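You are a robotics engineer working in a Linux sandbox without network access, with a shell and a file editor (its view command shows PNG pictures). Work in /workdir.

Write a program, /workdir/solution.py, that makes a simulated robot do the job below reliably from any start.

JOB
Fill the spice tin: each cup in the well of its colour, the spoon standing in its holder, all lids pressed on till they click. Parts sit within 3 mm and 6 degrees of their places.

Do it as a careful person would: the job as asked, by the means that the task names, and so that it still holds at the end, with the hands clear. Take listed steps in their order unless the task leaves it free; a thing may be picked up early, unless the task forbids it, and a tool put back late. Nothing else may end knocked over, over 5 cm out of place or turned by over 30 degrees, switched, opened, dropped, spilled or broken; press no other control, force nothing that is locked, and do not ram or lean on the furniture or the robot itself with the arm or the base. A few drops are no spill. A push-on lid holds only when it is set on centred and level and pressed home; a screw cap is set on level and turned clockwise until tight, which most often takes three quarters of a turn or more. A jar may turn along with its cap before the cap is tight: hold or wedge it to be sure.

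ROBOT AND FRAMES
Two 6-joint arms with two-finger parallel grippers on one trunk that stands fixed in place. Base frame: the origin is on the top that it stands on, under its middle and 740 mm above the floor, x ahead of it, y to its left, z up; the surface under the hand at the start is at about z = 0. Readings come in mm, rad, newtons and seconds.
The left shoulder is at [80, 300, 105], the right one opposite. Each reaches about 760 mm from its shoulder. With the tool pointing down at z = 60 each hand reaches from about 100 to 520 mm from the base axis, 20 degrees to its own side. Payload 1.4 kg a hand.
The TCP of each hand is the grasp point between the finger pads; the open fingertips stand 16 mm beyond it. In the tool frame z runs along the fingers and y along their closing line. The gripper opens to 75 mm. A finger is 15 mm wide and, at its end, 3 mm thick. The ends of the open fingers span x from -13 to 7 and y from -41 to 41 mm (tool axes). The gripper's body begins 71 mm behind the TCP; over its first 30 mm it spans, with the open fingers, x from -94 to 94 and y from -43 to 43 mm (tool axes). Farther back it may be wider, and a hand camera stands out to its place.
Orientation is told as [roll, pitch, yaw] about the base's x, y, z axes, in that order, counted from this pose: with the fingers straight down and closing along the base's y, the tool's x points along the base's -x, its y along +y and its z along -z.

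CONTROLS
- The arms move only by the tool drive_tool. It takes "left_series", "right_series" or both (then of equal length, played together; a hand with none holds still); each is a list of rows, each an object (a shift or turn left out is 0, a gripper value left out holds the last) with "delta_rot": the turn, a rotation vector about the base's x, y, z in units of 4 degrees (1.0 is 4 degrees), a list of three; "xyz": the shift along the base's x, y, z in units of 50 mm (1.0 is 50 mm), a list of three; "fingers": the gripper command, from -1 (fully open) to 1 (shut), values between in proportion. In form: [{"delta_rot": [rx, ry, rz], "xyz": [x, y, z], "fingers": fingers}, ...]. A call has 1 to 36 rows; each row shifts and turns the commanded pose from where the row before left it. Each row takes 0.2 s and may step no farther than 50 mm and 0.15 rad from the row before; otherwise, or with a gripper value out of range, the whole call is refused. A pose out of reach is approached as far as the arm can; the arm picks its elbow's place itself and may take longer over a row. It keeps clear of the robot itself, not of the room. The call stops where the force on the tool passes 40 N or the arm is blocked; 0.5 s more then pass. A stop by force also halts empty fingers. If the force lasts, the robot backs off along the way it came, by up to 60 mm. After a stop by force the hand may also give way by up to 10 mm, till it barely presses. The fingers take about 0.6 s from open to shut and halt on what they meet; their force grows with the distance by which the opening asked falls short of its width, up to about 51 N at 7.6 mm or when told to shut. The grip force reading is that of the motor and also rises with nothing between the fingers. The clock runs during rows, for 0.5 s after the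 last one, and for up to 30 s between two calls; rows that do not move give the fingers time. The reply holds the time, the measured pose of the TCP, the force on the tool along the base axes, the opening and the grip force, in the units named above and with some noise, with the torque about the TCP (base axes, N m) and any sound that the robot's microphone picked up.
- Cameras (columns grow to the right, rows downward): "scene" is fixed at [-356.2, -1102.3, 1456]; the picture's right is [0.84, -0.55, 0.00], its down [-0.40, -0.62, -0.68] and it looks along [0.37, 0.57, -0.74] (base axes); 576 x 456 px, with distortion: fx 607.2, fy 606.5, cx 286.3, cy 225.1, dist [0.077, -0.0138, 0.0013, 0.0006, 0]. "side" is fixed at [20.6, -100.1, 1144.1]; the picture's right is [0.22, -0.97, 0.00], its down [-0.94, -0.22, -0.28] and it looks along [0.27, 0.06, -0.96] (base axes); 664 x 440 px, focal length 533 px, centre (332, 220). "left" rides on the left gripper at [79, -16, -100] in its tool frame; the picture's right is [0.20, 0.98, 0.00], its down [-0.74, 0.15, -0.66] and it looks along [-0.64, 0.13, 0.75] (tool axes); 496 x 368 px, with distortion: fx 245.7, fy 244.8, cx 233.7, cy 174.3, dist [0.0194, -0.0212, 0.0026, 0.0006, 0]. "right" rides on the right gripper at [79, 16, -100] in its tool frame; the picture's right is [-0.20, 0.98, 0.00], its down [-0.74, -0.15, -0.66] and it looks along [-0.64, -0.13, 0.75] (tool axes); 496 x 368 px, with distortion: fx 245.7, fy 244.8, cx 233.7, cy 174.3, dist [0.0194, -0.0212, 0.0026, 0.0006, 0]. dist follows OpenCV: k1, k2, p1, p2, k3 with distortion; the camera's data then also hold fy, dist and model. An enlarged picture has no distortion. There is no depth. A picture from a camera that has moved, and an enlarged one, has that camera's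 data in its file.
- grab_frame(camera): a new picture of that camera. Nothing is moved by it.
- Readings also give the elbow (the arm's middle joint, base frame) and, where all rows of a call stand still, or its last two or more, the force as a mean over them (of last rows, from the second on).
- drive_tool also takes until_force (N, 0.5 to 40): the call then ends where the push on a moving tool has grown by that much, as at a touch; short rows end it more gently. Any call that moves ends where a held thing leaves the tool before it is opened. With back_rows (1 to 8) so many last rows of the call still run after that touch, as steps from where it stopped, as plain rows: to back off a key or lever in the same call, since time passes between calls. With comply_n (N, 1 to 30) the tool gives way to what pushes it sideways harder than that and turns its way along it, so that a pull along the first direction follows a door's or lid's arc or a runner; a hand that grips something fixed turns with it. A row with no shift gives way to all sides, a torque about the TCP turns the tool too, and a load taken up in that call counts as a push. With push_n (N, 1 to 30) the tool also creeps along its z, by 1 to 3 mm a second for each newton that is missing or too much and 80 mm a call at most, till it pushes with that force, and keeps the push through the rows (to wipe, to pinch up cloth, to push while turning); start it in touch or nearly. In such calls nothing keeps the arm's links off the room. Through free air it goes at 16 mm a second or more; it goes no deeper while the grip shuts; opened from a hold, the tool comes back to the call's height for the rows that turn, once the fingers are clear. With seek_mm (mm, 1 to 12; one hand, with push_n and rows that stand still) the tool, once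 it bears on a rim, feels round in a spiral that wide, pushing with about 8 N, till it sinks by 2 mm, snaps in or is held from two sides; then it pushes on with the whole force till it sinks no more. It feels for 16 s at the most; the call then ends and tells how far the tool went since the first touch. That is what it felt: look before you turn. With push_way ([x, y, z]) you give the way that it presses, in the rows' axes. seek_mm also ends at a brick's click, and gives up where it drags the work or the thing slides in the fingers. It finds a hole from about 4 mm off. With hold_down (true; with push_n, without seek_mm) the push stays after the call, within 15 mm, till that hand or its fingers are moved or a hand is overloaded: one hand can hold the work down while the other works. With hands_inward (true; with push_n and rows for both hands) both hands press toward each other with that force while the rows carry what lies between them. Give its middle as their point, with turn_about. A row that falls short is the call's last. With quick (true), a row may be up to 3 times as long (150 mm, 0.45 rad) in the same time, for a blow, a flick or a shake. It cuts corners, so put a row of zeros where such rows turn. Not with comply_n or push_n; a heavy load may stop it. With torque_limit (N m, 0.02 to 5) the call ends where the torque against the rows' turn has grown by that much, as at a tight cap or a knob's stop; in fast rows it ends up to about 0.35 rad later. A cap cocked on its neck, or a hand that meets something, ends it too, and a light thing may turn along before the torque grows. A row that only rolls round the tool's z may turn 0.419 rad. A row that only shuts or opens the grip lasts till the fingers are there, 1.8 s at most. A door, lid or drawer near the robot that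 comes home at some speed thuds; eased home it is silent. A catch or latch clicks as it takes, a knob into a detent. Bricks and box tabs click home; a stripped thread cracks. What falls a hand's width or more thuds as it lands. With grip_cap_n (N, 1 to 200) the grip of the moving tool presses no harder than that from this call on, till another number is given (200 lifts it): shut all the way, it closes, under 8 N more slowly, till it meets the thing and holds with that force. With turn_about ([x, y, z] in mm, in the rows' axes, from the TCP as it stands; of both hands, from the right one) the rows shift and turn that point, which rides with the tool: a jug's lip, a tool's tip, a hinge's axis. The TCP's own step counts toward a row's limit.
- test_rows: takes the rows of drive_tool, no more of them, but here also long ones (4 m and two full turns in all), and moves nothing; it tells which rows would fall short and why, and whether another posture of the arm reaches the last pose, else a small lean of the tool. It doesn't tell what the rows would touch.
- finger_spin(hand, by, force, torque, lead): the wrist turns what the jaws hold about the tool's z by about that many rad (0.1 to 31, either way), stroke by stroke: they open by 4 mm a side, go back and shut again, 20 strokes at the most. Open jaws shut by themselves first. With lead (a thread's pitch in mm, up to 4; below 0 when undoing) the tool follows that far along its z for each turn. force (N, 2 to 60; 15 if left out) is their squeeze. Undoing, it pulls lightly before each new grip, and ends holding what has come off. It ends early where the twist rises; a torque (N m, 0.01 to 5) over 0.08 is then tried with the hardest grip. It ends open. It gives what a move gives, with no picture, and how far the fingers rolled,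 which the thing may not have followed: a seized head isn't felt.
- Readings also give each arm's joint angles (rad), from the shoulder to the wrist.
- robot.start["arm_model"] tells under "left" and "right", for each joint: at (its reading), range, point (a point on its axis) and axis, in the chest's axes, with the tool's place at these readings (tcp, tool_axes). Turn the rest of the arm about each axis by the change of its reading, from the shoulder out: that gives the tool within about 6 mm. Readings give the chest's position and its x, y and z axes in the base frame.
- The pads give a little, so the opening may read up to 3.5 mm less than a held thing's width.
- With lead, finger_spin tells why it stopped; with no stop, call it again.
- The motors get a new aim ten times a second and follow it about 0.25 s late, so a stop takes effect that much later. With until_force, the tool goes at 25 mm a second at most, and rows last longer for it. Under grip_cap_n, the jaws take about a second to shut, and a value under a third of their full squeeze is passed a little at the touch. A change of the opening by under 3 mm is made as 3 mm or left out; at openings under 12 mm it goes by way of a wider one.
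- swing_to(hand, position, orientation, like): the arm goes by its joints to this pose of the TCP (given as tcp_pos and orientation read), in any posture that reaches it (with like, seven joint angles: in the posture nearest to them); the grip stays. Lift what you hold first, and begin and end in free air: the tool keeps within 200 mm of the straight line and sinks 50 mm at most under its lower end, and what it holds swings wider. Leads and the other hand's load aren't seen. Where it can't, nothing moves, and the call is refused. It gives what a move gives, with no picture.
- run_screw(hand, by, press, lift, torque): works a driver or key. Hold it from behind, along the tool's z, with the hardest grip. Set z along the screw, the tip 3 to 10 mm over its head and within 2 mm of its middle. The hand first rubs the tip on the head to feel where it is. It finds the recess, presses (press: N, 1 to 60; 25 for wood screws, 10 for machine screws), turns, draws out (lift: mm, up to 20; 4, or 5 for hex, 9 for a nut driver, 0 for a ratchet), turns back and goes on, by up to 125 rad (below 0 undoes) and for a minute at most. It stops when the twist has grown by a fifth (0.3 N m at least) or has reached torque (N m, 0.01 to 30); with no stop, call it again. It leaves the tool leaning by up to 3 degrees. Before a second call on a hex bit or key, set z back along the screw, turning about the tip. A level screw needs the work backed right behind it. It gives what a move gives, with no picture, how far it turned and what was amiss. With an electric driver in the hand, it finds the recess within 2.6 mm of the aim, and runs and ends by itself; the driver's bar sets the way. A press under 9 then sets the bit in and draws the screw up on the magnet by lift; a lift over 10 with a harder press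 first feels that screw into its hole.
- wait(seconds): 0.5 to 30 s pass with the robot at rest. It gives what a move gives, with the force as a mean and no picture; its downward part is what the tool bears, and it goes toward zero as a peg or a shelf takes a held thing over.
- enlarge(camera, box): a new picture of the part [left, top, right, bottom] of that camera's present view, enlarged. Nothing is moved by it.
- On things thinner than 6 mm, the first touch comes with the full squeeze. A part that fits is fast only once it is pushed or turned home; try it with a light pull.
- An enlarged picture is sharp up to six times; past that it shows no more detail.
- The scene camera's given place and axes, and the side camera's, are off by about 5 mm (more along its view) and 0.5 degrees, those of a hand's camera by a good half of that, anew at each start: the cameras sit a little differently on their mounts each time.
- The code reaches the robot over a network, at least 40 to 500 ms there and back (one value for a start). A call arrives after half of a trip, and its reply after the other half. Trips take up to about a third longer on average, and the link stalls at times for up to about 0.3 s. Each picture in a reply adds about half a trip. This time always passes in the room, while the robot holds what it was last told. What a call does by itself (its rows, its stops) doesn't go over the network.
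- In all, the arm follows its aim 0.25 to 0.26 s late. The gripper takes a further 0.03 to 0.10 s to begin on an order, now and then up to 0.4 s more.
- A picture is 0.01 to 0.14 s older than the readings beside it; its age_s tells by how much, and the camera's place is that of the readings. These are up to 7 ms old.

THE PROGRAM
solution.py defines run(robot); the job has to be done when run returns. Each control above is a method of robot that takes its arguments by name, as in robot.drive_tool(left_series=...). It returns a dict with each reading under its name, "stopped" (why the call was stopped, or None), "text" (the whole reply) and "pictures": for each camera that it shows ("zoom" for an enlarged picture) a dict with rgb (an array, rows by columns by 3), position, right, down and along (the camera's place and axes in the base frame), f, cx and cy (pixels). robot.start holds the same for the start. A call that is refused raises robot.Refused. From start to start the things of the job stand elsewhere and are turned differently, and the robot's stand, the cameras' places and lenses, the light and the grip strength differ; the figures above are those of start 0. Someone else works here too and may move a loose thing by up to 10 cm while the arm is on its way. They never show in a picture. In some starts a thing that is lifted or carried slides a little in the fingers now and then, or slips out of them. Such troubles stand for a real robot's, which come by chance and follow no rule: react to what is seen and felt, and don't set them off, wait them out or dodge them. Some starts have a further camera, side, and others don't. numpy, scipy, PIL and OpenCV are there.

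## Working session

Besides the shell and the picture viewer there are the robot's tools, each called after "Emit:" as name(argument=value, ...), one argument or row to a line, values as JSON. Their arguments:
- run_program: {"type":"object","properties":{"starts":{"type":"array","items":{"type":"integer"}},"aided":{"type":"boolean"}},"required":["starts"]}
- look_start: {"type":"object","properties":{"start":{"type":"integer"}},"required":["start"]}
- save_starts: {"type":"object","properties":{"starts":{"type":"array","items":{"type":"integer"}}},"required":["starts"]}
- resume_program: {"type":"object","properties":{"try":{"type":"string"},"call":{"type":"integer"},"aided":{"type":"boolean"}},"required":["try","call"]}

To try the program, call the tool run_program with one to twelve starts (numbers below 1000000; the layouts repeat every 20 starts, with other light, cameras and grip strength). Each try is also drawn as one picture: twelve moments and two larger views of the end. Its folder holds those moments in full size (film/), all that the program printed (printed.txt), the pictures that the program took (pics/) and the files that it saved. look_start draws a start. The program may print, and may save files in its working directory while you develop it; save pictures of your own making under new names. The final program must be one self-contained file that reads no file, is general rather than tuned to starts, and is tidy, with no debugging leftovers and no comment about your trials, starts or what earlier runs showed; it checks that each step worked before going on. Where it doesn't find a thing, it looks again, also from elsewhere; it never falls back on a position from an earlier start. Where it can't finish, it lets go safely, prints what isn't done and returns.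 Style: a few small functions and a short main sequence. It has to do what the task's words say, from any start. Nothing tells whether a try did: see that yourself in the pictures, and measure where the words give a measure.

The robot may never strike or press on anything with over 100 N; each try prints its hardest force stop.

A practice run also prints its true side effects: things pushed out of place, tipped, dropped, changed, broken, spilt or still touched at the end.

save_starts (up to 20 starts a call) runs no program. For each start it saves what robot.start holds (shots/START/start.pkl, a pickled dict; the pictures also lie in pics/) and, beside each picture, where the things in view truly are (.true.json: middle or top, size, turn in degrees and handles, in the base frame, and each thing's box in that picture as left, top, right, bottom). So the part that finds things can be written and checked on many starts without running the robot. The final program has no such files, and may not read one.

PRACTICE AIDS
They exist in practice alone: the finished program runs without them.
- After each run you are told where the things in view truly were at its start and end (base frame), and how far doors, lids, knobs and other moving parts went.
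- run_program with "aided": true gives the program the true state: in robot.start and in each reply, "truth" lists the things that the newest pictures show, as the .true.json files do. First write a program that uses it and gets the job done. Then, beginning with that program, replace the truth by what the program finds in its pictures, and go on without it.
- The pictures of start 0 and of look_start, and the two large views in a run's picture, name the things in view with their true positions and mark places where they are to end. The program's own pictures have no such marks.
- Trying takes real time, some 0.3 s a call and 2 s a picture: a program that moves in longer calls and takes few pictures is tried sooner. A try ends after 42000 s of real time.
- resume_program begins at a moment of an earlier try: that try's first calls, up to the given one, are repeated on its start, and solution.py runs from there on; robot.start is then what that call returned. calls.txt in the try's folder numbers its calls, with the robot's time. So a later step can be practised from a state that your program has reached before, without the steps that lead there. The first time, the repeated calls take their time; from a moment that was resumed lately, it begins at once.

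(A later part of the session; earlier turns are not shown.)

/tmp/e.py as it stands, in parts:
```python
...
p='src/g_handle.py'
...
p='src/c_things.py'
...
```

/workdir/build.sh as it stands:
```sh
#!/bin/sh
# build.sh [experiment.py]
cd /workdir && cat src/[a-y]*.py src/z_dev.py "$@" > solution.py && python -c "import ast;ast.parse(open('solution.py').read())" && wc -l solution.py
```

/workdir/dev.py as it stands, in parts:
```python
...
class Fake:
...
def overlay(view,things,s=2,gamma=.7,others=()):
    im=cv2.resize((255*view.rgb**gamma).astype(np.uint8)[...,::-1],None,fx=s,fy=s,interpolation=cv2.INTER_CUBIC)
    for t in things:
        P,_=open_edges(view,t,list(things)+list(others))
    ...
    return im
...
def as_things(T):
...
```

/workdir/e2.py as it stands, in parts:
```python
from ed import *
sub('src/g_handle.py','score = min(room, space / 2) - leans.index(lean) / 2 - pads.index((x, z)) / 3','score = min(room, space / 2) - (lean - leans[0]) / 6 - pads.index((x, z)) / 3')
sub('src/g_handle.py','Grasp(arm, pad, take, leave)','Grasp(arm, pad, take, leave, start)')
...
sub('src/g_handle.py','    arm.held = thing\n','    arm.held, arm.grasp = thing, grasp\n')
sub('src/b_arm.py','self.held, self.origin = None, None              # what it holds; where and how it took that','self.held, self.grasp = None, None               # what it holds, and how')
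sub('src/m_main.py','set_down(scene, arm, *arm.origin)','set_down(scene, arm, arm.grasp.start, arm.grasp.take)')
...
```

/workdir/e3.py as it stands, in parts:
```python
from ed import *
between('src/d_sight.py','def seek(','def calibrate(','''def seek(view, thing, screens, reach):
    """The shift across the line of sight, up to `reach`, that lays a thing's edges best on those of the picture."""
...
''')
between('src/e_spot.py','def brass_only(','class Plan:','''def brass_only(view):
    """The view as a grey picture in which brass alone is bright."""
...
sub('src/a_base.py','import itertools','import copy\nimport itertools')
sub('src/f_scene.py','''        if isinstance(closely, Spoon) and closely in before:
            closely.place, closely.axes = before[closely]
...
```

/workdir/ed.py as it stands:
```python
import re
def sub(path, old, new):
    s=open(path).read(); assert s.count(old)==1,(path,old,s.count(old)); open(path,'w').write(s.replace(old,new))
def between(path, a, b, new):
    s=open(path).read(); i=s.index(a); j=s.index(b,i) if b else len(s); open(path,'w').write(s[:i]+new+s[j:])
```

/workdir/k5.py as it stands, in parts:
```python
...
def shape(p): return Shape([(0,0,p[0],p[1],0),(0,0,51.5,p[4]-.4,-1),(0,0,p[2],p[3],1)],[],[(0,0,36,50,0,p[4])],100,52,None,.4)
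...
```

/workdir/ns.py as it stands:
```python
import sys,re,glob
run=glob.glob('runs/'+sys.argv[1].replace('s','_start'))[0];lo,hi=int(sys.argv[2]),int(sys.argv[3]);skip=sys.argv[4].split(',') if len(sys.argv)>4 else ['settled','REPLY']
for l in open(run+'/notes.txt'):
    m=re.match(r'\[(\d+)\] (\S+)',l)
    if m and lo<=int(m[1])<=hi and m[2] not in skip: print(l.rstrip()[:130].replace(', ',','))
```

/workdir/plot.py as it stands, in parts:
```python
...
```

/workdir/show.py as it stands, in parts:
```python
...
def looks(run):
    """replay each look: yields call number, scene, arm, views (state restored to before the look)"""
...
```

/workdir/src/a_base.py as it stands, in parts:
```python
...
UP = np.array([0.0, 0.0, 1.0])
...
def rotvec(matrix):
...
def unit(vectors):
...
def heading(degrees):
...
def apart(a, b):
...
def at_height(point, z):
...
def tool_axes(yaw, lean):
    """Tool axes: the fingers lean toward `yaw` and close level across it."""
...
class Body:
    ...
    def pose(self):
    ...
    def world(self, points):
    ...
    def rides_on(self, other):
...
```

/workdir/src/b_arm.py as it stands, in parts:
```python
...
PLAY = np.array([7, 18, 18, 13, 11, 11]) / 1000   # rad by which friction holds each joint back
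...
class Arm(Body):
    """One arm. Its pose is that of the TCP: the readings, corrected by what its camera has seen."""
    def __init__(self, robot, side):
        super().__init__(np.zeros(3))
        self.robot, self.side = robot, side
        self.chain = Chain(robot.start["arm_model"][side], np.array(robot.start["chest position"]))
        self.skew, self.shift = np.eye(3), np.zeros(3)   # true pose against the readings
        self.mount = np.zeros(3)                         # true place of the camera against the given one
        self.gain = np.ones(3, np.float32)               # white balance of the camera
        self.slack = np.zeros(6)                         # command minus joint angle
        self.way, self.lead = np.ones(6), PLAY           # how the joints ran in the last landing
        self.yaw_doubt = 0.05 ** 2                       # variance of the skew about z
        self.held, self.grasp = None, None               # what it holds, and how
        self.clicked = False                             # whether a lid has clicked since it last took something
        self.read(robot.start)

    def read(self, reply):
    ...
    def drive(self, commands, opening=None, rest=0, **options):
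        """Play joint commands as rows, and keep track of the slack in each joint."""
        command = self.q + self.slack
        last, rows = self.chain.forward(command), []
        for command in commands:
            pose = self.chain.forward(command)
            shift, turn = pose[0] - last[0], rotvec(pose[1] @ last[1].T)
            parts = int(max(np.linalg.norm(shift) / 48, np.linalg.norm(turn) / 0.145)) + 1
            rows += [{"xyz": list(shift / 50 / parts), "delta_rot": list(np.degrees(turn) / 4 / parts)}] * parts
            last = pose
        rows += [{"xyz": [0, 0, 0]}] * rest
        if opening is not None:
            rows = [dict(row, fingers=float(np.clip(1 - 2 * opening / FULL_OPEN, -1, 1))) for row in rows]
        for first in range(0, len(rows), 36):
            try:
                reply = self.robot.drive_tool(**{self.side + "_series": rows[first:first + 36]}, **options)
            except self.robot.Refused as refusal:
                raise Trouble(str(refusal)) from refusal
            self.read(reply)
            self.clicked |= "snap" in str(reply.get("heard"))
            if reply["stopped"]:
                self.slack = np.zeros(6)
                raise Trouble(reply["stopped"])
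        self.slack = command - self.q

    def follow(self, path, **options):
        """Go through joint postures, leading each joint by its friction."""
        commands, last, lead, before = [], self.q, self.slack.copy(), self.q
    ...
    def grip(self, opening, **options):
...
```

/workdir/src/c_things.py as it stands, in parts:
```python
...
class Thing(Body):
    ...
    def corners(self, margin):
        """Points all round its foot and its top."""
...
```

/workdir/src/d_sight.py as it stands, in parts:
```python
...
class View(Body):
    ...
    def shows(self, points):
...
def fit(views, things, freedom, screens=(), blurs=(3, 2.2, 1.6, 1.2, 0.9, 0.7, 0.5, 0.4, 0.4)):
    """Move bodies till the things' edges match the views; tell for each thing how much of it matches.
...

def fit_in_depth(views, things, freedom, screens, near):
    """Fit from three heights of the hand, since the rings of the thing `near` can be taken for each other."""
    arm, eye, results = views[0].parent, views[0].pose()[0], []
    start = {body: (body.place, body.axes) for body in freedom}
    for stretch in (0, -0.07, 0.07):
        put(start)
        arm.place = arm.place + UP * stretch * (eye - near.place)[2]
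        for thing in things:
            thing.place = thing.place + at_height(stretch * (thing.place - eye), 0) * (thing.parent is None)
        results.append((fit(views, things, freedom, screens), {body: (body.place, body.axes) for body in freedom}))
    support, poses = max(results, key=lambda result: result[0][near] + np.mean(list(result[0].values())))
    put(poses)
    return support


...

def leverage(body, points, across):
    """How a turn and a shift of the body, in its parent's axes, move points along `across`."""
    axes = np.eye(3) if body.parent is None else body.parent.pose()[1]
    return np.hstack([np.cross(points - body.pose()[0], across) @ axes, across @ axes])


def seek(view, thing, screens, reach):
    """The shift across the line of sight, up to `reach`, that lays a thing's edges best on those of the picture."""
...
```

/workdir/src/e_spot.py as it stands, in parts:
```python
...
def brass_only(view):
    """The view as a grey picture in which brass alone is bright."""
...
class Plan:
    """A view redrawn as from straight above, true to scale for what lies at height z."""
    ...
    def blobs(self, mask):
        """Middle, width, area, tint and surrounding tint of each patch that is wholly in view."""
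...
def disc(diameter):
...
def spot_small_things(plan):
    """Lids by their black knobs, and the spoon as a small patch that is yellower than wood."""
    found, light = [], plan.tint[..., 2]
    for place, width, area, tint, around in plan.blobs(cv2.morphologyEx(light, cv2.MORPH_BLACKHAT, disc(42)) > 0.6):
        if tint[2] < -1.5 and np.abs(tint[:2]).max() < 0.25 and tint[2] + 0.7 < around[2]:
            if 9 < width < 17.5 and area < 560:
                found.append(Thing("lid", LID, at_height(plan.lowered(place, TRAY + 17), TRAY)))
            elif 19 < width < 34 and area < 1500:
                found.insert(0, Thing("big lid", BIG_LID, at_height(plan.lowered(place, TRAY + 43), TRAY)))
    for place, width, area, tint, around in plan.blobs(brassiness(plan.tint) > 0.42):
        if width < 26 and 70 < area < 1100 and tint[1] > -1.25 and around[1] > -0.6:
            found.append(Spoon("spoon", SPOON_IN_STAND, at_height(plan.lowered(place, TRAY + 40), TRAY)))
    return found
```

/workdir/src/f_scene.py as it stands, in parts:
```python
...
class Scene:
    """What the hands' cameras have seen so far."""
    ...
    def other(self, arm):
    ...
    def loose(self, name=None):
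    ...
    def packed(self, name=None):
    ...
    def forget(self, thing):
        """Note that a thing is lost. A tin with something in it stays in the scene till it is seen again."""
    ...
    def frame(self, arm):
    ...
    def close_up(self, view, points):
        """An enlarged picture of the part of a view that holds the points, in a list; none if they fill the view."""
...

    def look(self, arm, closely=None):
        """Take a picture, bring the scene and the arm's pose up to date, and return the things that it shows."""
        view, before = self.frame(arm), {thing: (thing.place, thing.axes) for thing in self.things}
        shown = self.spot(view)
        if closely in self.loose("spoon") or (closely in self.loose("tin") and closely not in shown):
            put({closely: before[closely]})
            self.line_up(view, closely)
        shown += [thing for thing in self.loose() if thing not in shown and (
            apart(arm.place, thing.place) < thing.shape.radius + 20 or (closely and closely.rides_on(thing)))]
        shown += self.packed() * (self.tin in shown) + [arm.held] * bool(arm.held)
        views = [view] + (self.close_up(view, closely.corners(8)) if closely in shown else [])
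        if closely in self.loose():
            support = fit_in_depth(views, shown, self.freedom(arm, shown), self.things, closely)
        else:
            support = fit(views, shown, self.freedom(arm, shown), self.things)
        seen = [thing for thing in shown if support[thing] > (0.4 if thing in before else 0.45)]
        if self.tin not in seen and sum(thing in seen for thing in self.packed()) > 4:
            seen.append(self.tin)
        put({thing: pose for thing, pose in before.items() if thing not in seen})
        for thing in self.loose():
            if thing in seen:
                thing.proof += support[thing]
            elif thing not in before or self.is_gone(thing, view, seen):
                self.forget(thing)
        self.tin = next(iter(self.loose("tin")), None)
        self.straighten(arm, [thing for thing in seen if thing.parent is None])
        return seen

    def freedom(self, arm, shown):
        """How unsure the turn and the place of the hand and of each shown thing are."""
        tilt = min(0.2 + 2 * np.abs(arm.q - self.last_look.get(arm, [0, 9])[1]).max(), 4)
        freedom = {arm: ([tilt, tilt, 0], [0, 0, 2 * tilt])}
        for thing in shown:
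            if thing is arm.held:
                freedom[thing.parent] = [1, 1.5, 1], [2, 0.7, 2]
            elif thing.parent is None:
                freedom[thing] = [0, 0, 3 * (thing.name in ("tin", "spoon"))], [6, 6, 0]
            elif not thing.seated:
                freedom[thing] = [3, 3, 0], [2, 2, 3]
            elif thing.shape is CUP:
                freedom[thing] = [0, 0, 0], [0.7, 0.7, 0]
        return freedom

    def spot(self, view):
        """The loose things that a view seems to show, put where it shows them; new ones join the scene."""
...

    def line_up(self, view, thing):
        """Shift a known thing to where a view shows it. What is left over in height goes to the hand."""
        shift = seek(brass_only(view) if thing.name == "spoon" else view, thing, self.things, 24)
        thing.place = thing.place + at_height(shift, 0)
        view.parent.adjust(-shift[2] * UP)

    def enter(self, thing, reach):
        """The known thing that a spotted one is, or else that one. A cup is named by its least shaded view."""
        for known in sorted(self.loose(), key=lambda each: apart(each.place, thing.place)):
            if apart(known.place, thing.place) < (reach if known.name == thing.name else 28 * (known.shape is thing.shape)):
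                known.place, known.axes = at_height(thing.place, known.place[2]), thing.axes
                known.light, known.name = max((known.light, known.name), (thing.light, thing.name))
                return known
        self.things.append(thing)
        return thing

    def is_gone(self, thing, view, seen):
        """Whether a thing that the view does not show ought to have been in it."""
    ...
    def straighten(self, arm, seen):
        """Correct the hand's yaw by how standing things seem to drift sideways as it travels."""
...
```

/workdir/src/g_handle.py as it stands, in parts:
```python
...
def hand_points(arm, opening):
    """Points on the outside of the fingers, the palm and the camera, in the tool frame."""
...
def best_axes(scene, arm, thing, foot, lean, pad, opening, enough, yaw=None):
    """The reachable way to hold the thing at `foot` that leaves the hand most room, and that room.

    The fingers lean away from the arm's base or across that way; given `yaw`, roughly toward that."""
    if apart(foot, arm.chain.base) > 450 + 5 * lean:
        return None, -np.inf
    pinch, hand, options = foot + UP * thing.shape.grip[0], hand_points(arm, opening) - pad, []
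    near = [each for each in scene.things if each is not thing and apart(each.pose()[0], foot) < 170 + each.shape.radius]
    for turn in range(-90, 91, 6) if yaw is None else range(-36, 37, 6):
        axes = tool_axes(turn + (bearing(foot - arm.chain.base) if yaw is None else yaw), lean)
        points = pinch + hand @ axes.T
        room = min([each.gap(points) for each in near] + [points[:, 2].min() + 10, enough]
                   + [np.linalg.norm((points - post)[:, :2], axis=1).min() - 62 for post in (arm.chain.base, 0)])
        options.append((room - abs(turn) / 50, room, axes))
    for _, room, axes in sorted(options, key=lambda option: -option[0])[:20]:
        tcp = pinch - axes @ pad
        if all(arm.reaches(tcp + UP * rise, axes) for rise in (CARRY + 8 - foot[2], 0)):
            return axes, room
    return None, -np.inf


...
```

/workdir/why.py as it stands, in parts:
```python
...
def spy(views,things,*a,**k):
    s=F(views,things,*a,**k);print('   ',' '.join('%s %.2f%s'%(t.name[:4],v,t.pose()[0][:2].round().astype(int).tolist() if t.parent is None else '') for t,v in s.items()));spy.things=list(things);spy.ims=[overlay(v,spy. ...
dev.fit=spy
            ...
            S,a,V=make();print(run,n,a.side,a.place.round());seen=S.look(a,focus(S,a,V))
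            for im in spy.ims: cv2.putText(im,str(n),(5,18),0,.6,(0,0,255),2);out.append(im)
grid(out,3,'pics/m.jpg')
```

```bash
cd /workdir && python - <<'E'
from show import *
d=pickle.load(open('runs/025_start28/log.pkl','rb'));a=Arm(Fake(d['start']),'right');L=d['log']
for i,l in enumerate(L):
    n=i+1;r=l['r']
    if 'left_tcp_pos' in r: q0=a.q;a.read(r);dq=a.q-q0 if 'right_series' in l['kw'] else dq if n>1 else 0
    if l['name']=='grab_frame' and l['kw']['camera']=='right' and (870<n<1010 or 1066<n<1090):
        sl=l['state']['arms']['right'][4];print(n,a.read_tcp.round(),'q',a.q,'slack',(sl*1000).round(),'sgn',np.sign(dq).astype(int))
    if l['name']=='drive_tool' and 885<n<950 and 'right_series' in l['kw']:
        t=r['text'];
        if any(w in t for w in('short','reach','limit')): print(n,t[:200])
print(L[954]['r']['text'][:700])
E
```

```text
871 [404. -20.  79.] q [0.66 0.68 1.09 1.17 1.51 0.02] slack [  5. -33.  21. -16.   4.   8.] sgn [ 1 -1  1 -1  1  1]
877 [402. -19.  79.] q [0.67 0.69 1.07 1.19 1.52 0.03] slack [  7. -32.  12. -10.   5.  12.] sgn [ 1 -1  1 -1  1 -1]
880 [402. -19.  72.] q [0.67 0.68 1.11 1.15 1.52 0.03] slack [  7. -21.  18. -16.   4.  10.] sgn [-1 -1  1 -1  1  1]
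887 [404. -18. 105.] q [0.67 0.67 0.99 1.25 1.52 0.03] slack [  7.  24. -20.  19.   4.  10.] sgn [-1  1 -1  1 -1  1]
898 [290. -41. 136.] q [ 0.84  0.29  1.43  1.25  1.47 -0.33] slack [  6.  19. -19.  13.   7.  12.] sgn [ 1  1 -1 -1  1  1]
904 [260.  20. 136.] q [ 1.    0.42  1.26  1.28  1.5  -0.17] slack [  8.  21. -21.  16.  10.  11.] sgn [ 1  1 -1 -1  1  1]
914 [ 313. -149.  134.] q [ 0.54  0.1   1.67  1.24  1.43 -0.63] slack [  8.  16. -20.  -4.   9.  -9.] sgn [ 1 -1  1 -1 -1 -1]
916 [240. -85. 130.] q [ 0.87  0.03  1.76  1.18  1.48 -0.3 ] slack [  6. -20.  17. -14.   9.   9.] sgn [ 1 -1  1 -1  1  1]
918 [188.  85. 137.] q [1.23 0.54 1.08 1.33 1.54 0.05] slack [  3.  19. -14.  10.   9.  12.] sgn [ 1  1 -1  1  1  1]
928 [ 339. -208.  133.] q [ 0.33  0.11  1.66  1.28  1.39 -0.84] slack [  5.  20. -23.  17.  -7. -15.] sgn [ 1  1  1 -1 -1 -1]
936 [ 240. -195.  133.] q [ 0.38 -0.24  1.99  1.41  1.64  1.64] slack [  5.   6. -14.   8. -11.  10.] sgn [ 1 -1  1  1  1  1]
938 [ 313. -260.  132.] q [ 0.05 -0.04  1.83  1.34  1.66  1.31] slack [ -8.  12. -14. -10.   7. -15.] sgn [-1  1 -1 -1  1 -1]
946 [ 257. -275.  133.] q [ 0.16 -0.25  1.99  1.34  1.39 -1.  ] slack [  9. -11.  14.  10.  -7. -13.] sgn [ 1 -1  1  1 -1 -1]
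948 [ 245. -290.   97.] q [ 0.   -0.33  2.19  1.1   1.51 -0.01] slack [ -7. -11.  15. -12.  12.  16.] sgn [-1 -1  1 -1  1  1]
951 [ 243. -290.   47.] q [ 0.01 -0.33  2.4   0.87  1.53  0.01] slack [  4.   8.  16. -14.   6.   8.] sgn [ 1 -1  1 -1  1  1]
966 [ 244. -287.  123.] q [ 0.02 -0.36  2.11  1.19  1.55  0.12] slack [ -15.    6.  129. -124.    9.    6.] sgn [-1  1  1 -1  1  1]
969 [ 243. -288.   53.] q [ 0.03 -0.38  2.4   0.88  1.56  0.12] slack [  -1.   52.  105. -143.    6.    5.] sgn [ 1 -1  1 -1  1  1]
977 [ 244. -288.   32.] q [ 0.03 -0.34  2.47  0.78  1.56  0.12] slack [  -7.   66.  100. -148.   -1.   -2.] sgn [ 1 -1 -1 -1  1  1]
980 [ 246. -288.  131.] q [ 0.03 -0.39  2.1   1.19  1.56  0.12] slack [ -5. -19. 105. -97.   2.  -0.] sgn [-1 -1 -1  1 -1 -1]
982 [347. -48. 129.] q [0.73 0.33 1.41 1.12 1.61 0.05] slack [  7.  15.  97. -97.  11. -11.] sgn [ 1  1 -1 -1  1 -1]
993 [336. -46.  80.] q [0.75 0.34 1.59 0.96 1.59 0.07] slack [   5.   48.  124. -184.    9.   14.] sgn [ 1 -1  1 -1 -1  1]
1005 [344. -42.  76.] q [0.73 0.39 1.54 0.98 1.56 0.05] slack [   5.   28.  123. -152.    9.   12.] sgn [ 1 -1  1 -1 -1 -1]
1068 [350. -47.  89.] q [0.69 0.5  1.32 1.2  1.51 0.02] slack [   4.  -10.  107. -103.    9.   11.] sgn [-1 -1 -1  1  1  1]
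1073 [ 245. -289.  135.] q [-0.01 -0.24  1.99  1.31  1.51  0.08] slack [ -12.  -15.  135. -105.    4.    8.] sgn [-1 -1  1 -1  1  1]
1077 [ 240. -288.  131.] q [-0.02 -0.28  2.03  1.29  1.5   0.08] slack [   1.  -22.  108. -100.    7.    5.] sgn [ 1 -1 -1  1  1  1]
1079 [ 243. -290.  128.] q [-0.02 -0.32  2.06  1.24  1.53  0.19] slack [ -14.  -17.  134. -121.   10.    7.] sgn [-1 -1  1 -1  1  1]
1082 [ 240. -292.   52.] q [-0.03 -0.31  2.36  0.93  1.54  0.18] slack [   2.   44.  111. -143.    6.    6.] sgn [-1  1  1 -1  1 -1]
1086 [ 237. -288.   51.] q [-0.01 -0.33  2.38  0.93  1.54  0.2 ] slack [   0.   48.  117. -151.    5.    5.] sgn [ 1  1  1 -1  1  1]
time_s: 1812.5
left_tcp_pos: [294.5, 403.3, 144.5]
left_orientation: [-0.063, -0.169, 0.023]
left_contact_force: [1.4, 1.2, 0.3]
left_moment: [0.03, 0.0, 0.06]
left_grip_width: 75.1
left_gripper_force: 0.0
left_joint angles: [-0.429, -0.024, 0.0, 1.756, 1.279, 1.447, -0.403]
left_elbow: [71.9, 306.0, 369.0]
right_tcp_pos: [241.6, -288.8, 40.7]
right_orientation: [0.044, -0.204, -0.004]
right_contact_force: [-0.5, -0.5, 1.1]
right_moment: [0.03, -0.01, -0.01]
right_grip_width: 38.1
right_gripper_force: 0.0
right_joint angles: [0.021, -0.333, 0.0, 2.424, 0.845, 1.532, 0.024]
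right_elbow: [-5.9, -300.9, 354.9]
right hand out of reach, approached as far as the arm can: row 14 (row 14: the arm wo
```

```bash
cd /workdir && python - <<'E'
from show import *
import re
for run in sorted(glob.glob('runs/025_*')):
    d=pickle.load(open(run+'/log.pkl','rb'));L=d['log'];k=0
    for i,l in enumerate(L):
        if l['name']=='drive_tool' and 'reach' in l['r']['text']:
            t=l['r']['text'];s='left' if 'left_series' in l['kw'] else 'right';k+=1
            if k<3: print(run[5:],i+1,l['r'][s+'_tcp_pos'],l['r'][s+'_joint angles'],t[t.index('reach')-20:][:330].replace('\n',' '))
    print(run,k)
print(np.array(d['start']['arm_model']['right']['range']));print(list(L[0]['r'].keys()))
E
```

```text
runs/025_start0 0
runs/025_start13 0
025_start28 953 [243.0, -290.0, 37.3] [0.014, -0.321, 0.0, 2.431, 0.829, 1.529, 0.014] ] right hand out of reach, approached as far as the arm can: row 2 (row 2: the arm would meet the robot's body; short by 7.0 mm and 0.0 rad) right joints allow a turn about the tool's z of: [2.269, 0.0] chest position: [-0.1, -0.0, 104.9] chest axes: [[1.0, 0.0, 0.0], [0.0, 1.0, 0.0], [0.0, 0.0, 1.0]]
025_start28 955 [241.6, -288.8, 40.7] [0.021, -0.333, 0.0, 2.424, 0.845, 1.532, 0.024] ] right hand out of reach, approached as far as the arm can: row 14 (row 14: the arm would meet the robot's body; short by 4.0 mm and 0.0 rad) right joints allow a turn about the tool's z of: [2.269, 0.0] chest position: [-0.1, -0.0, 104.9] chest axes: [[1.0, 0.0, 0.0], [0.0, 1.0, 0.0], [0.0, 0.0, 1.0]]
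runs/025_start28 5
runs/025_start39 0
runs/025_start6 0
runs/025_start7 0
[[-2.58  3.02]
 [-1.54  2.06]
 [ 0.    0.  ]
 [ 0.03  3.05]
 [-1.54  1.54]
 [ 0.03  3.11]
 [-2.06  2.06]]
['stopped', 'text', 'time_s', 'left_tcp_pos', 'left_orientation', 'left_contact_force', 'left_mean force', 'left_moment', 'left_grip_width', 'left_gripper_force', 'left_joint angles', 'left_elbow', 'right_tcp_pos', 'right_orientation', 'right_contact_force', 'right_mean force', 'right_moment', 'right_grip_width', 'right_gripper_force', 'right_joint angles', 'right_elbow', "left joints allow a turn about the tool's z of", 'chest position', 'chest axes', 'truth', 'pictures']
```

```bash
cd /workdir && cat > x7.py <<'E'
def run(robot):
    S=Scene(robot)
    for arm in (S.right,S.left):
      for lean,z,b in ((10,28,0),(10,28,-40),(10,50,30),(20,28,0),(10,110,0)) if arm is S.right else ((10,28,0),(10,50,-30)):
        out=[]
        for turn in (0,30,60,90,-45):
            lo,hi=90,240
            for _ in range(5):
                dist=(lo+hi)/2;tcp=at_height(arm.chain.base+dist*heading(b),z);ax=tool_axes(b+turn,lean)
                rows=[{'xyz':list((at_height(tcp,130)-arm.read_tcp)/50),'delta_rot':list(np.degrees(rotvec(ax@arm.read_axes.T))/4)},{'xyz':[0,0,(z-130)/50]}]
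                t=robot.test_rows(**{arm.side+'_series':rows})['text']
                if 'body' in t or 'short' in t.replace('fall short','').replace('falls short','')[:0]: lo=dist;why=t
                else: hi=dist;ok=t
            tcp=at_height(arm.chain.base+hi*heading(b),z);P=tcp+hand_points(arm,38)@ax.T
            out.append((turn,round(hi),round(np.linalg.norm((P-arm.chain.base)[:,:2],axis=1).min())))
        print(arm.side,lean,z,b,out)
    print(why[:300]);print(ok[:200])
E
./build.sh x7.py; python - <<'E'
from dev import *
for run in ('025_start13','025_start28','025_start7','025_start6','025_start0'):
    d=pickle.load(open(f'runs/{run}/log.pkl','rb'));L=d['log'];prev=[];out=[];pn=0
    for i,l in enumerate(L):
        if not l['state']: continue
        cur=[(t[0],t[1]) for t in l['state']['things'] if t[3] is None];al=l['state']['things']
        if i>50 and pn<=50: print(run,'after survey',collections.Counter(t[0] for t in al if t[0] in('lid','big lid')),len(al))
        if i>50 and len(al)<len(pal): out.append((pn,L[pn-1]['kw']['camera'][0],[(n,p[:2].round().tolist()) for n,p in prev if not any(n==m and apart(p,q)<30 for m,q in cur)]))
        prev,pal,pn=cur,al,i+1
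    print('   lost',out)
E
```

```text
1441 solution.py
025_start13 after survey Counter({'lid': 4, 'big lid': 1}) 14
   lost [(437, 'r', []), (941, 'r', [('spoon', [465.0, -204.0])]), (1073, 'r', [('tin', [338.0, -72.0]), ('cumin', [264.0, 41.0])]), (1100, 'r', [('tin', [315.0, -0.0]), ('spoon', [431.0, -52.0]), ('cumin', [221.0, 143.0])])]
025_start28 after survey Counter({'lid': 5}) 14
   lost [(220, 'r', []), (492, 'r', [])]
025_start7 after survey Counter({'lid': 6, 'big lid': 1}) 16
   lost [(171, 'l', [('lid', [405.0, 249.0])]), (718, 'l', [('lid', [180.0, -38.0])])]
025_start6 after survey Counter({'lid': 3}) 12
   lost [(560, 'r', [('spoon', [457.0, -325.0])])]
025_start0 after survey Counter({'lid': 5}) 14
   lost [(270, 'l', [])]
```

Emit:
run_program(
  starts=[0],
)

```text
start 0: the program ran to its end; ended at 53 s after 175 calls; force stops 0; side effects: none; picture: runs/026_start0/film.png
truly, at the start (base frame, mm): round spice tin middle [377.0, -86.0, 25.0], turned -84.0 degrees; little brass spoon middle [447.0, 369.0, 30.0], turned -90.0 degrees; mustard cup middle [237.0, 94.0, 25.0], turned -90.0 degrees; masoor cup middle [237.0, 186.0, 25.0], turned -90.0 degrees; turmeric cup middle [238.0, 278.0, 25.0], turned -90.0 degrees; fennel cup middle [239.0, 370.0, 25.0], turned -90.0 degrees; cumin cup middle [341.0, 94.0, 25.0], turned -90.0 degrees; chilli cup middle [341.0, 186.0, 25.0], turned -90.0 degrees; urad cup middle [342.0, 278.0, 25.0], turned -90.0 degrees; clear cup lid middle [343.0, 370.0, 16.0], turned -90.0 degrees; clear cup lid middle [445.0, 93.0, 16.0], turned -90.0 degrees; clear cup lid middle [445.0, 185.0, 16.0], turned -90.0 degrees; clear cup lid middle [446.0, 277.0, 16.0], turned -90.0 degrees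; clear cup lid middle [221.0, -308.0, 16.0], turned -84.0 degrees; clear cup lid middle [324.0, -297.0, 16.0], turned -84.0 degrees; clear cup lid middle [427.0, -285.0, 16.0], turned -84.0 degrees
truly, at the end (base frame, mm): round spice tin middle [377.0, -86.0, 25.0], turned -84.0 degrees; little brass spoon middle [447.0, 369.0, 30.0], turned -90.0 degrees; mustard cup middle [237.0, 94.0, 25.0], turned -90.0 degrees; masoor cup middle [237.0, 186.0, 25.0], turned -90.0 degrees; turmeric cup middle [238.0, 278.0, 25.0], turned -90.0 degrees; fennel cup middle [239.0, 370.0, 25.0], turned -90.0 degrees; cumin cup middle [341.0, 94.0, 25.0], turned -90.0 degrees; chilli cup middle [341.0, 186.0, 25.0], turned -90.0 degrees; urad cup middle [342.0, 278.0, 25.0], turned -90.0 degrees; clear cup lid middle [343.0, 370.0, 16.0], turned -90.0 degrees; clear cup lid middle [445.0, 93.0, 16.0], turned -90.0 degrees; clear cup lid middle [445.0, 185.0, 16.0], turned -90.0 degrees; clear cup lid middle [446.0, 277.0, 16.0], turned -90.0 degrees; clear cup lid middle [221.0, -308.0, 16.0], turned -84.0 degrees; clear cup lid middle [324.0, -297.0, 16.0], turned -84.0 degrees; clear cup lid middle [427.0, -285.0, 16.0], turned -84.0 degrees
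right 10 28 0 [(0, 184, 72), (30, 170, 65), (60, 132, 70), (90, 132, 88), (-45, 118, 47)]
right 10 28 -40 [(0, 184, 72), (30, 170, 65), (60, 132, 70), (90, 137, 93), (-45, 128, 57)]
right 10 50 30 [(0, 179, 68), (30, 160, 57), (60, 132, 70), (90, 132, 88), (-45, 113, 43)]
right 20 28 0 [(0, 202, 76), (30, 179, 66), (60, 137, 74), (90, 95, 50), (-45, 128, 49)]
right 10 110 0 [(0, 113, 3), (30, 95, 17), (60, 109, 49), (90, 113, 69), (-45, 99, 29)]
left 10 28 0 [(0, 184, 72), (30, 113, 44), (60, 132, 70), (90, 132, 88), (-45, 132, 61)]
left 10 50 -30 [(0, 174, 63), (30, 99, 31), (60, 128, 66), (90, 132, 88), (-45, 118, 47)]
left hand would fall short: row 2 (row 2: the arm would meet the robot's body; short by 4.0 mm and 0.0 rad; no clear posture reaches the last pose from here; it does with the tool turned by [-0.07, 0.244, -0.052] rad about the base axes)
every row is in reach
```

```bash
cd /workdir && python - <<'E'
from ed import *
sub('src/g_handle.py','.min() - 62 for post','.min() - 84 for post')
sub('src/b_arm.py','''        self.slack = command - self.q
''','''        self.slack = command - self.q
        if "out of reach" in reply["text"]:          # the command has stayed where the arm could get to
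            self.slack = np.clip(self.slack, -PLAY, PLAY)
''')
E
cat > t24.py <<'E'
# how well lids are spotted: for every true lid in plain view
from show import *
import dev
F=dev.fit;cur={};rec=[]
def spy(v,t,*a,**k):
    s=F(v,t,*a,**k);cur['s']={x:(y,x.pose()[0].copy()) for x,y in s.items()};return s
dev.fit=spy
for run in sys.argv[2:]:
    d=pickle.load(open(f'runs/{run}/log.pkl','rb'))
    for n,make in looks(run):
        r=d['log'][n-1]['r'];S,a,V=make()
        if len(V)>1 or a.held or (a.gain==1).all(): continue
        T=as_things(r['truth']);P=Plan(V[0],12);light=P.tint[...,2]
        B=list(P.blobs(cv2.morphologyEx(light,cv2.MORPH_BLACKHAT,disc(42))>.6));cur['s']={};S.look(a)
        for t in T:
            if 'lid' not in t.name or t.place[2]>9: continue
            k=t.world(UP*t.shape.grip[0]);el=np.degrees(np.arcsin(unit(P.eye-k)[2]))
            if not V[0].shows(t.corners(-t.shape.radius+14)).all() or el<30: continue
            c=P.eye+(k-P.eye)*(12-P.eye[2])/(k[2]-P.eye[2]);b=min(B,key=lambda b:apart(b[0],c),default=None)
            s=[v[0] for x,v in cur['s'].items() if x.name==t.name and apart(v[1],t.place)<30]
            rec.append((run[4:],n,t.name,round(el),round(float(s[0]),2) if s else None,None if b is None or apart(b[0],c)>25 else (round(b[1],1),round(b[2]),b[3].round(2).tolist(),round(float(b[4][2]),2))))
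        for x,v in cur['s'].items():
            if x.parent is None and not any(t.name==x.name and apart(v[1],t.place)<35 for t in T): rec.append((run[4:],n,'FALSE '+x.name,v[1][:2].round().tolist(),round(float(v[0]),2),None))
pickle.dump(rec,open(sys.argv[1],'wb'))
E
cat > t25.py <<'E'
from dev import *
rec=pickle.load(open('/tmp/r1.pkl','rb'))+pickle.load(open('/tmp/r2.pkl','rb'))
for name in('lid','big lid'):
    R=[r for r in rec if r[2]==name];s=[r[4] for r in R if r[4] is not None]
    print(name,len(R),'spotted',len(s),np.percentile(s,[0,10,25,50,90]),'no blob',sum(r[5] is None for r in R))
    X=np.array([[r[5][0],r[5][1],*r[5][2],r[5][3]] for r in R if r[5]]);print(np.nanpercentile(X,[2,10,50,90,98],axis=0))
    for r in [r for r in R if r[4] is None][::4][:7]: print('   ',r)
print(sorted([r[:5] for r in rec if r[2][0]=='F' and r[4]>.3],key=lambda r:-r[4])[:14])
E
python t24.py /tmp/r1.pkl 025_start13 025_start6 025_start39 & python t24.py /tmp/r2.pkl 025_start28 025_start7 025_start0; wait; python t25.py
```

```text
lid 198 spotted 171 [0.18 0.4  0.47 0.54 0.64] no blob 16
[[  4.5   22.    -0.02  -0.21  -2.34  -1.  ]
 [ 11.1  194.4   -0.01  -0.05  -2.16  -0.85]
 [ 11.7  266.     0.02  -0.    -1.92  -0.62]
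 [ 13.5  348.3    0.07   0.03  -1.59  -0.45]
 [ 13.5  416.66   0.19   0.05  -1.44  -0.36]]
    ('start13', 52, 'lid', 36, None, (np.float32(4.5), 22, [-0.009999999776482582, 0.03999999910593033, -1.4900000095367432], -0.56))
    ('start13', 533, 'lid', 31, None, None)
    ('start6', 727, 'lid', 61, None, (np.float32(11.7), 227, [0.019999999552965164, 0.009999999776482582, -1.4299999475479126], -0.44))
    ('start39', 17, 'lid', 30, None, None)
    ('start39', 91, 'lid', 30, None, None)
    ('start28', 23, 'lid', 57, None, (np.float32(11.7), 223, [0.019999999552965164, 0.019999999552965164, -1.4900000095367432], -0.48))
    ('start7', 43, 'lid', 46, None, (np.float32(10.5), 268, [0.019999999552965164, -0.009999999776482582, -1.4500000476837158], -0.38))
big lid 19 spotted 19 [0.7  0.75 0.78 0.8  0.81] no blob 0
[[  27.52  990.      0.06   -0.1    -2.52   -2.27]
 [  27.9   995.6     0.06   -0.1    -2.5    -2.17]
 [  30.9  1294.      0.08   -0.06   -2.38   -1.2 ]
 [  34.5  1825.      0.09   -0.03   -2.08   -1.05]
 [  34.88 1862.28    0.09   -0.02   -2.05   -0.97]]
[('start7', 850, 'FALSE big lid', [292.0, -460.0], 0.83), ('start7', 852, 'FALSE big lid', [292.0, -460.0], 0.83), ('start0', 875, 'FALSE big lid', [343.0, -469.0], 0.83), ('start0', 877, 'FALSE big lid', [343.0, -467.0], 0.83), ('start0', 879, 'FALSE big lid', [342.0, -468.0], 0.83), ('start0', 882, 'FALSE big lid', [342.0, -468.0], 0.83), ('start7', 25, 'FALSE big lid', [292.0, -460.0], 0.8), ('start7', 26, 'FALSE big lid', [292.0, -459.0], 0.8), ('start6', 767, 'FALSE big lid', [331.0, -678.0], 0.79), ('start6', 769, 'FALSE big lid', [331.0, -679.0], 0.79), ('start39', 26, 'FALSE big lid', [305.0, -481.0], 0.76), ('start6', 765, 'FALSE big lid', [327.0, -678.0], 0.75), ('start39', 25, 'FALSE big lid', [305.0, -481.0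], 0.75), ('start13', 945, 'FALSE big lid', [343.0, -576.0], 0.72)]
```

```bash
cd /workdir && python - <<'E'
from ed import *
sub('src/e_spot.py','if tint[2] < -1.5 and','if tint[2] < -1.2 and')
sub('src/e_spot.py','elif 19 < width < 34 and area < 1500:','elif 19 < width < 37 and area < 2000:')
sub('t25.py',"r[2][0]=='F' and r[4]>.3]","r[2][0]=='F' and r[4]>.25 and not('big' in r[2] and r[3][1]<-440)]")
sub('t25.py',"[::4][:7]","[::4][:0]")
sub('t25.py',"[:14])","[:30])")
E
python t24.py /tmp/r1.pkl 025_start13 025_start6 025_start39 & python t24.py /tmp/r2.pkl 025_start28 025_start7 025_start0; wait; python t25.py | grep -v "^ *\[\[\? *-\?[0-9]"; python why.py 1.3 025s39:70,78
```

```text
lid 198 spotted 179 [0.18 0.4  0.47 0.54 0.64] no blob 16
big lid 19 spotted 19 [0.7  0.75 0.78 0.8  0.81] no blob 0
[('start39', 14, 'FALSE lid', [406.0, 215.0], 0.6), ('start28', 41, 'FALSE urad', [514.0, 485.0], 0.51), ('start28', 943, 'FALSE urad', [518.0, 503.0], 0.5), ('start7', 14, 'FALSE mustard', [358.0, -75.0], 0.46), ('start39', 13, 'FALSE mustard', [344.0, -45.0], 0.43), ('start7', 13, 'FALSE mustard', [358.0, -75.0], 0.43), ('start39', 14, 'FALSE mustard', [343.0, -45.0], 0.42), ('start6', 16, 'FALSE mustard', [426.0, -261.0], 0.41), ('start6', 17, 'FALSE mustard', [420.0, -268.0], 0.39), ('start6', 16, 'FALSE fennel', [365.0, -234.0], 0.36), ('start7', 46, 'FALSE lid', [312.0, 215.0], 0.36), ('start13', 963, 'FALSE mustard', [99.0, 224.0], 0.34), ('start7', 47, 'FALSE lid', [313.0, 216.0], 0.34), ('start6', 53, 'FALSE lid', [258.0, -89.0], 0.31), ('start39', 20, 'FALSE lid', [161.0, -274.0], 0.3), ('start7', 47, 'FALSE lid', [212.0, 145.0], 0.29), ('start7', 401, 'FALSE lid', [260.0, -200.0], 0.27), ('start6', 47, 'FALSE lid', [427.0, 186.0], 0.26), ('start39', 46, 'FALSE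 lid', [213.0, 144.0], 0.26), ('start39', 46, 'FALSE lid', [205.0, 234.0], 0.26)]
025_start39 70 left [281.  23. 178.]
    tin 0.34[321, -141] lid 0.51[399, 62] spoo 0.86
    tin 0.40[316, -129] lid 0.41[391, 65] spoo 0.86
    tin 0.35[325, -162] lid 0.40[412, 59] spoo 0.86
025_start39 78 left [282.  46. 179.]
    tin 0.40[319, -131] lid 0.44[394, 64] cumi 0.38[287, 77] spoo 0.82
    tin 0.36[315, -116] lid 0.40[385, 68] cumi 0.50[279, 76] spoo 0.82
    tin 0.34[327, -146] lid 0.48[410, 60] cumi 0.00[291, 76] spoo 0.82
```

View /workdir/pics/m.jpg

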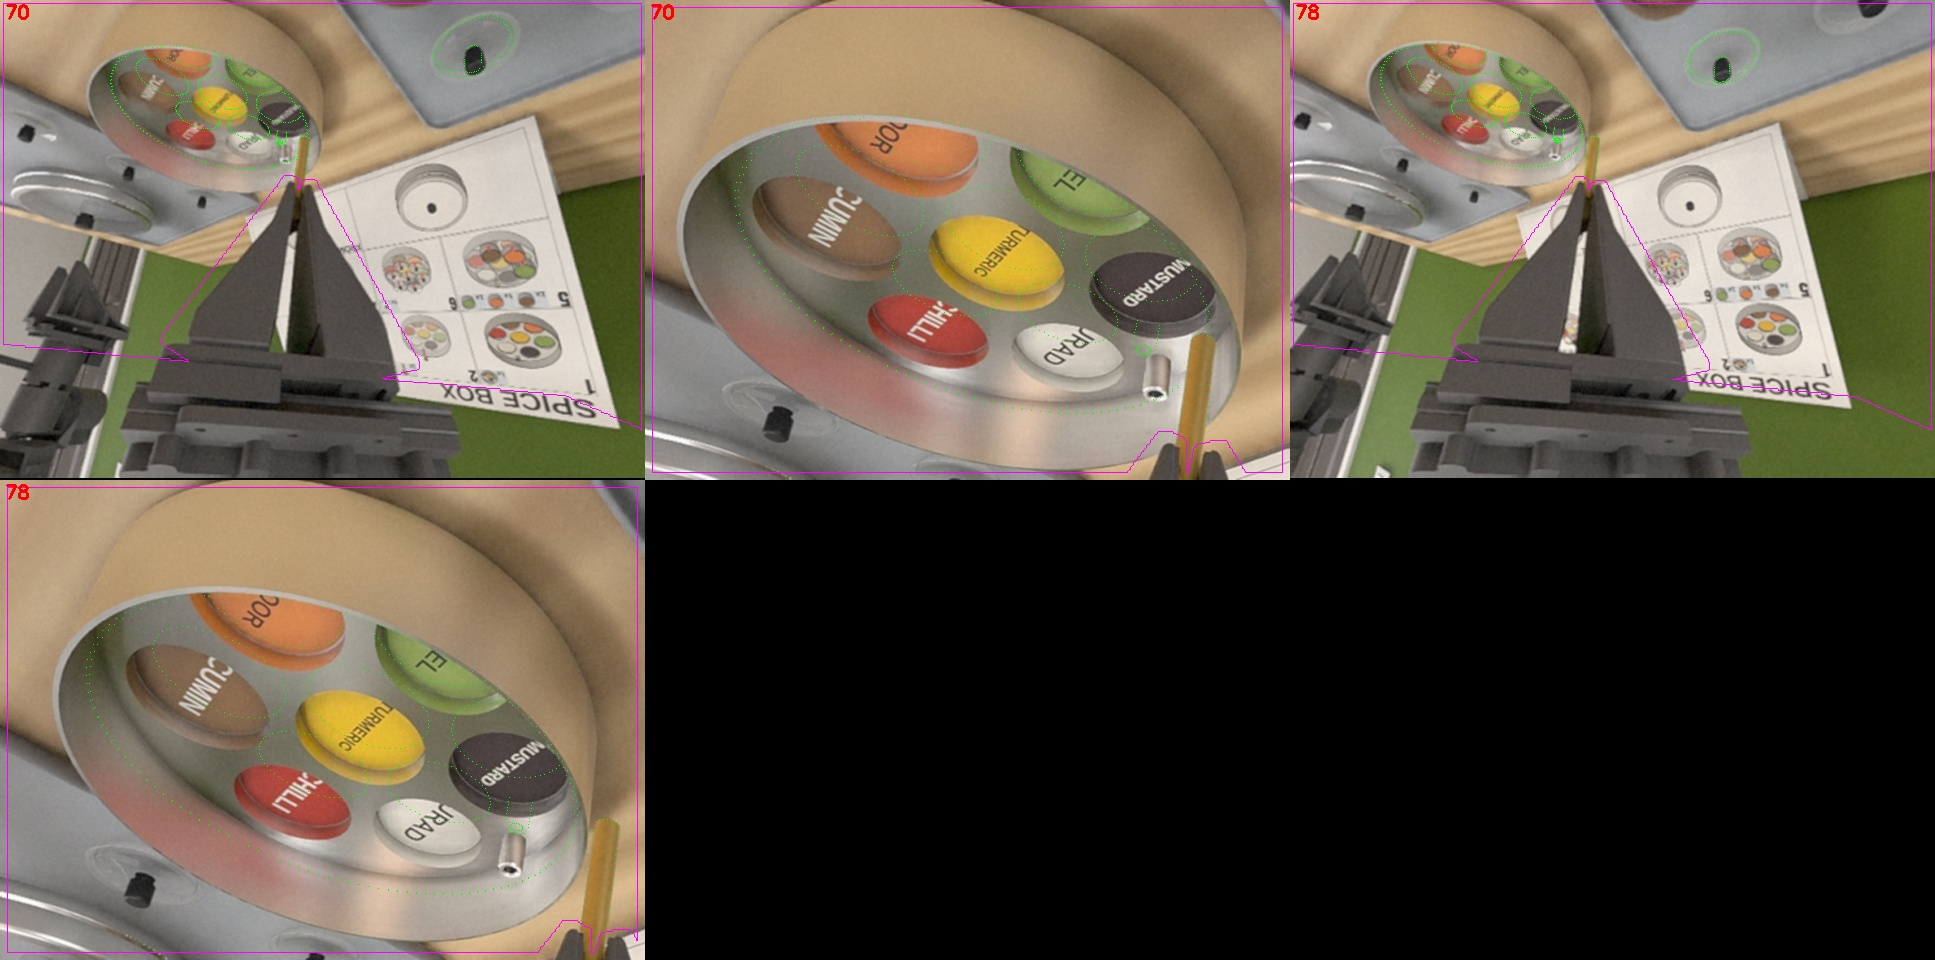

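```bash
cd /workdir && python - <<'E'
from ed import *
between('src/d_sight.py','def fit_in_depth','def leverage','''def poses(bodies):
    return {body: (body.place, body.axes) for body in bodies}


def put(saved):
    for body, pose in saved.items():
        body.place, body.axes = pose


''')
between('src/f_scene.py','    def look(self, arm','    def freedom(','''    def look(self, arm, closely=None):
        """Take a picture, bring the scene and the arm's pose up to date, and return the things that it shows."""
        view, before = self.frame(arm), poses(self.things + [arm])
        shown = self.spot(view)
        shown += [thing for thing in self.loose() if thing not in shown and (
            apart(arm.place, thing.place) < thing.shape.radius + 20 or (closely and closely.rides_on(thing)))]
        shown += self.packed() * (self.tin in shown) + [arm.held] * bool(arm.held)
        views = [view] + (self.close_up(view, closely.corners(12)) if closely in shown else [])
        if closely in self.loose():
            support = self.best_fit(views, shown, closely, before[closely])
        else:
            support = fit(views, shown, self.freedom(arm, shown), self.things)
        seen = [thing for thing in shown if support[thing] > 0.4]
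        if self.tin not in seen and sum(thing in seen for thing in self.packed()) > 4:
            seen.append(self.tin)
        standing = [thing for thing in seen if thing.parent is None]
        put({body: pose for body, pose in before.items() if body not in seen + [arm] * bool(standing)})
        for thing in self.loose():
            if thing in seen:
                thing.proof += support[thing]
            elif thing not in before or self.is_gone(thing, view, seen):
                self.forget(thing)
        self.tin = next(iter(self.loose("tin")), None)
        self.straighten(arm, standing)
        return seen

    def best_fit(self, views, shown, near, was):
        """Fit from where the thing `near` was, and from three distances: its rings can be taken for each other."""
        arm, eye, results = views[0].parent, views[0].pose()[0], []
        freedom = self.freedom(arm, shown)
        start = poses(freedom)
        for stretch in (None, 0, -0.07, 0.07):
            put(start)
            if stretch is None:
                put({near: was})
                shift = seek(brass_only(views[0]) if near.name == "spoon" else views[0], near, self.things, 24)
                near.place, arm.place = near.place + at_height(shift, 0), arm.place - shift[2] * UP
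            else:
                arm.place = arm.place + UP * stretch * (eye - near.place)[2]
                for thing in set(shown) & set(self.loose()):
                    thing.place = thing.place + at_height(stretch * (thing.place - eye), 0)
            results.append((fit(views, shown, freedom, self.things), poses(freedom)))
        support, best = max(results, key=lambda result: result[0][near] + np.mean(list(result[0].values())))
        put(best)
        return support

''')
between('src/f_scene.py','    def line_up(','    def enter(','')
sub('why.py','''spy.things=list(things);spy.ims=[overlay(v,spy.things,float(sys.argv[1]),others=S.things) for v in views];return s''','''spy.things=list(things);spy.views=views;return s''')
sub('why.py','''            for im in spy.ims:''','''            print('   ->',np.degrees(rotvec(a.skew)),a.shift)
            for im in [overlay(v,spy.things,float(sys.argv[1]),others=S.things) for v in spy.views[-1:]]:''')
E
python ns.py 025s7 705 735; python ns.py 025s6 460 475;python ns.py 025s7 280 292; python why.py 1.3 025s39:70,78 025s7:718,731,288 025s6:468
```

```text
[706] over lid [1.4,-0.9,16.3]
[707] down [-0.9,-1.1,0.1]
[710] gripped 12.0 [-0.7,0.2,0.3] [0.1,0.2,-0.0]
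[712] lifted [-1.5,0.6,1.1] [0.0,0.6,-0.0]
[718] TROUBLE the lid of the fennel cup: the lid is not to be seen
[718] relay lid [303.2,359.7,4.0] [180.0,-40.0,0.0] 10
[724] over lid [-0.6,-1.4,13.5]
[725] down [-2.0,-1.6,0.3]
[728] gripped 11.5 [-2.0,-0.0,0.9] [0.0,0.7,-0.0]
[730] lifted [-2.1,0.5,1.2] [-0.5,0.7,0.1]
[732] TROUBLE the lid of the fennel cup: there is no room for the lid
[462] press 10 [2.0,-0.9,17.4] [424.3,-281.1,65.4]
[466] seated lid [-0.1,0.1,0.5] 0.4 TRUE [52.5,30.1] z41 t0
[466] DONE the lid of the mustard cup
[466] fetch lid [436.5,-16.4,4.0] 20
[469] TROUBLE the lid of the chilli cup: the lid is not to be seen
[469] relay lid [320.9,161.0,4.0] [235.0,-28.0,4.0] 10
[280] over chilli [-0.3,-1.4,19.5]
[281] down [-0.0,-0.9,-0.8]
[284] gripped 55.4 [-0.6,-0.3,-2.4] [-0.1,-0.1,0.0]
[286] lifted [-0.1,-0.3,-1.8] [-0.3,0.5,0.1]
[289] TROUBLE the chilli cup: the tin is not where it was
025_start39 70 left [281.  23. 178.]
    tin 0.43[312, -127] lid 0.14[399, 64] spoo 0.86
    tin 0.34[321, -141] lid 0.51[399, 62] spoo 0.86
    tin 0.40[316, -129] lid 0.41[391, 65] spoo 0.86
    tin 0.35[325, -162] lid 0.40[412, 59] spoo 0.86
   -> [-3.44 -0.42 -0.51] [  0.     0.   -15.03]
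025_start39 78 left [282.  46. 179.]
    tin 0.37[306, -112] lid 0.16[394, 67] cumi 0.25[282, 83] spoo 0.82
    tin 0.40[319, -131] lid 0.44[394, 64] cumi 0.38[287, 77] spoo 0.82
    tin 0.36[315, -116] lid 0.40[385, 68] cumi 0.50[279, 76] spoo 0.82
    tin 0.34[327, -146] lid 0.48[410, 60] cumi 0.00[291, 76] spoo 0.82
   -> [-3.55 -0.13 -0.5 ] [  0.     0.   -14.99]
025_start7 288 right [ 332. -166.  118.]
    tin 0.30[353, -145] must 0.28 turm 0.38 urad 0.27 spoo 0.21 chil 0.80
   -> [-0.79  0.61  0.4 ] [-0.   -0.   -4.56]
025_start7 718 left [181. -36.  99.]
    lid 0.38[182, -40]
   -> [-0.83 -0.46 -0.63] [ 1.64 -0.58  3.23]
025_start6 468 right [433. -16. 102.]
    lid 0.34[394, 14] lid 0.31[442, 88] lid 0.14[416, -5]
    lid 0.57[391, 8] lid 0.49[435, 76] lid 0.10[436, -19]
    lid 0.58[390, 8] lid 0.48[434, 75] lid 0.09[434, -19]
    lid 0.44[393, 13] lid 0.37[441, 86] lid 0.10[439, -14]
   -> [-0.37  1.54 -3.46] [-10.46 -12.34   0.15]
```

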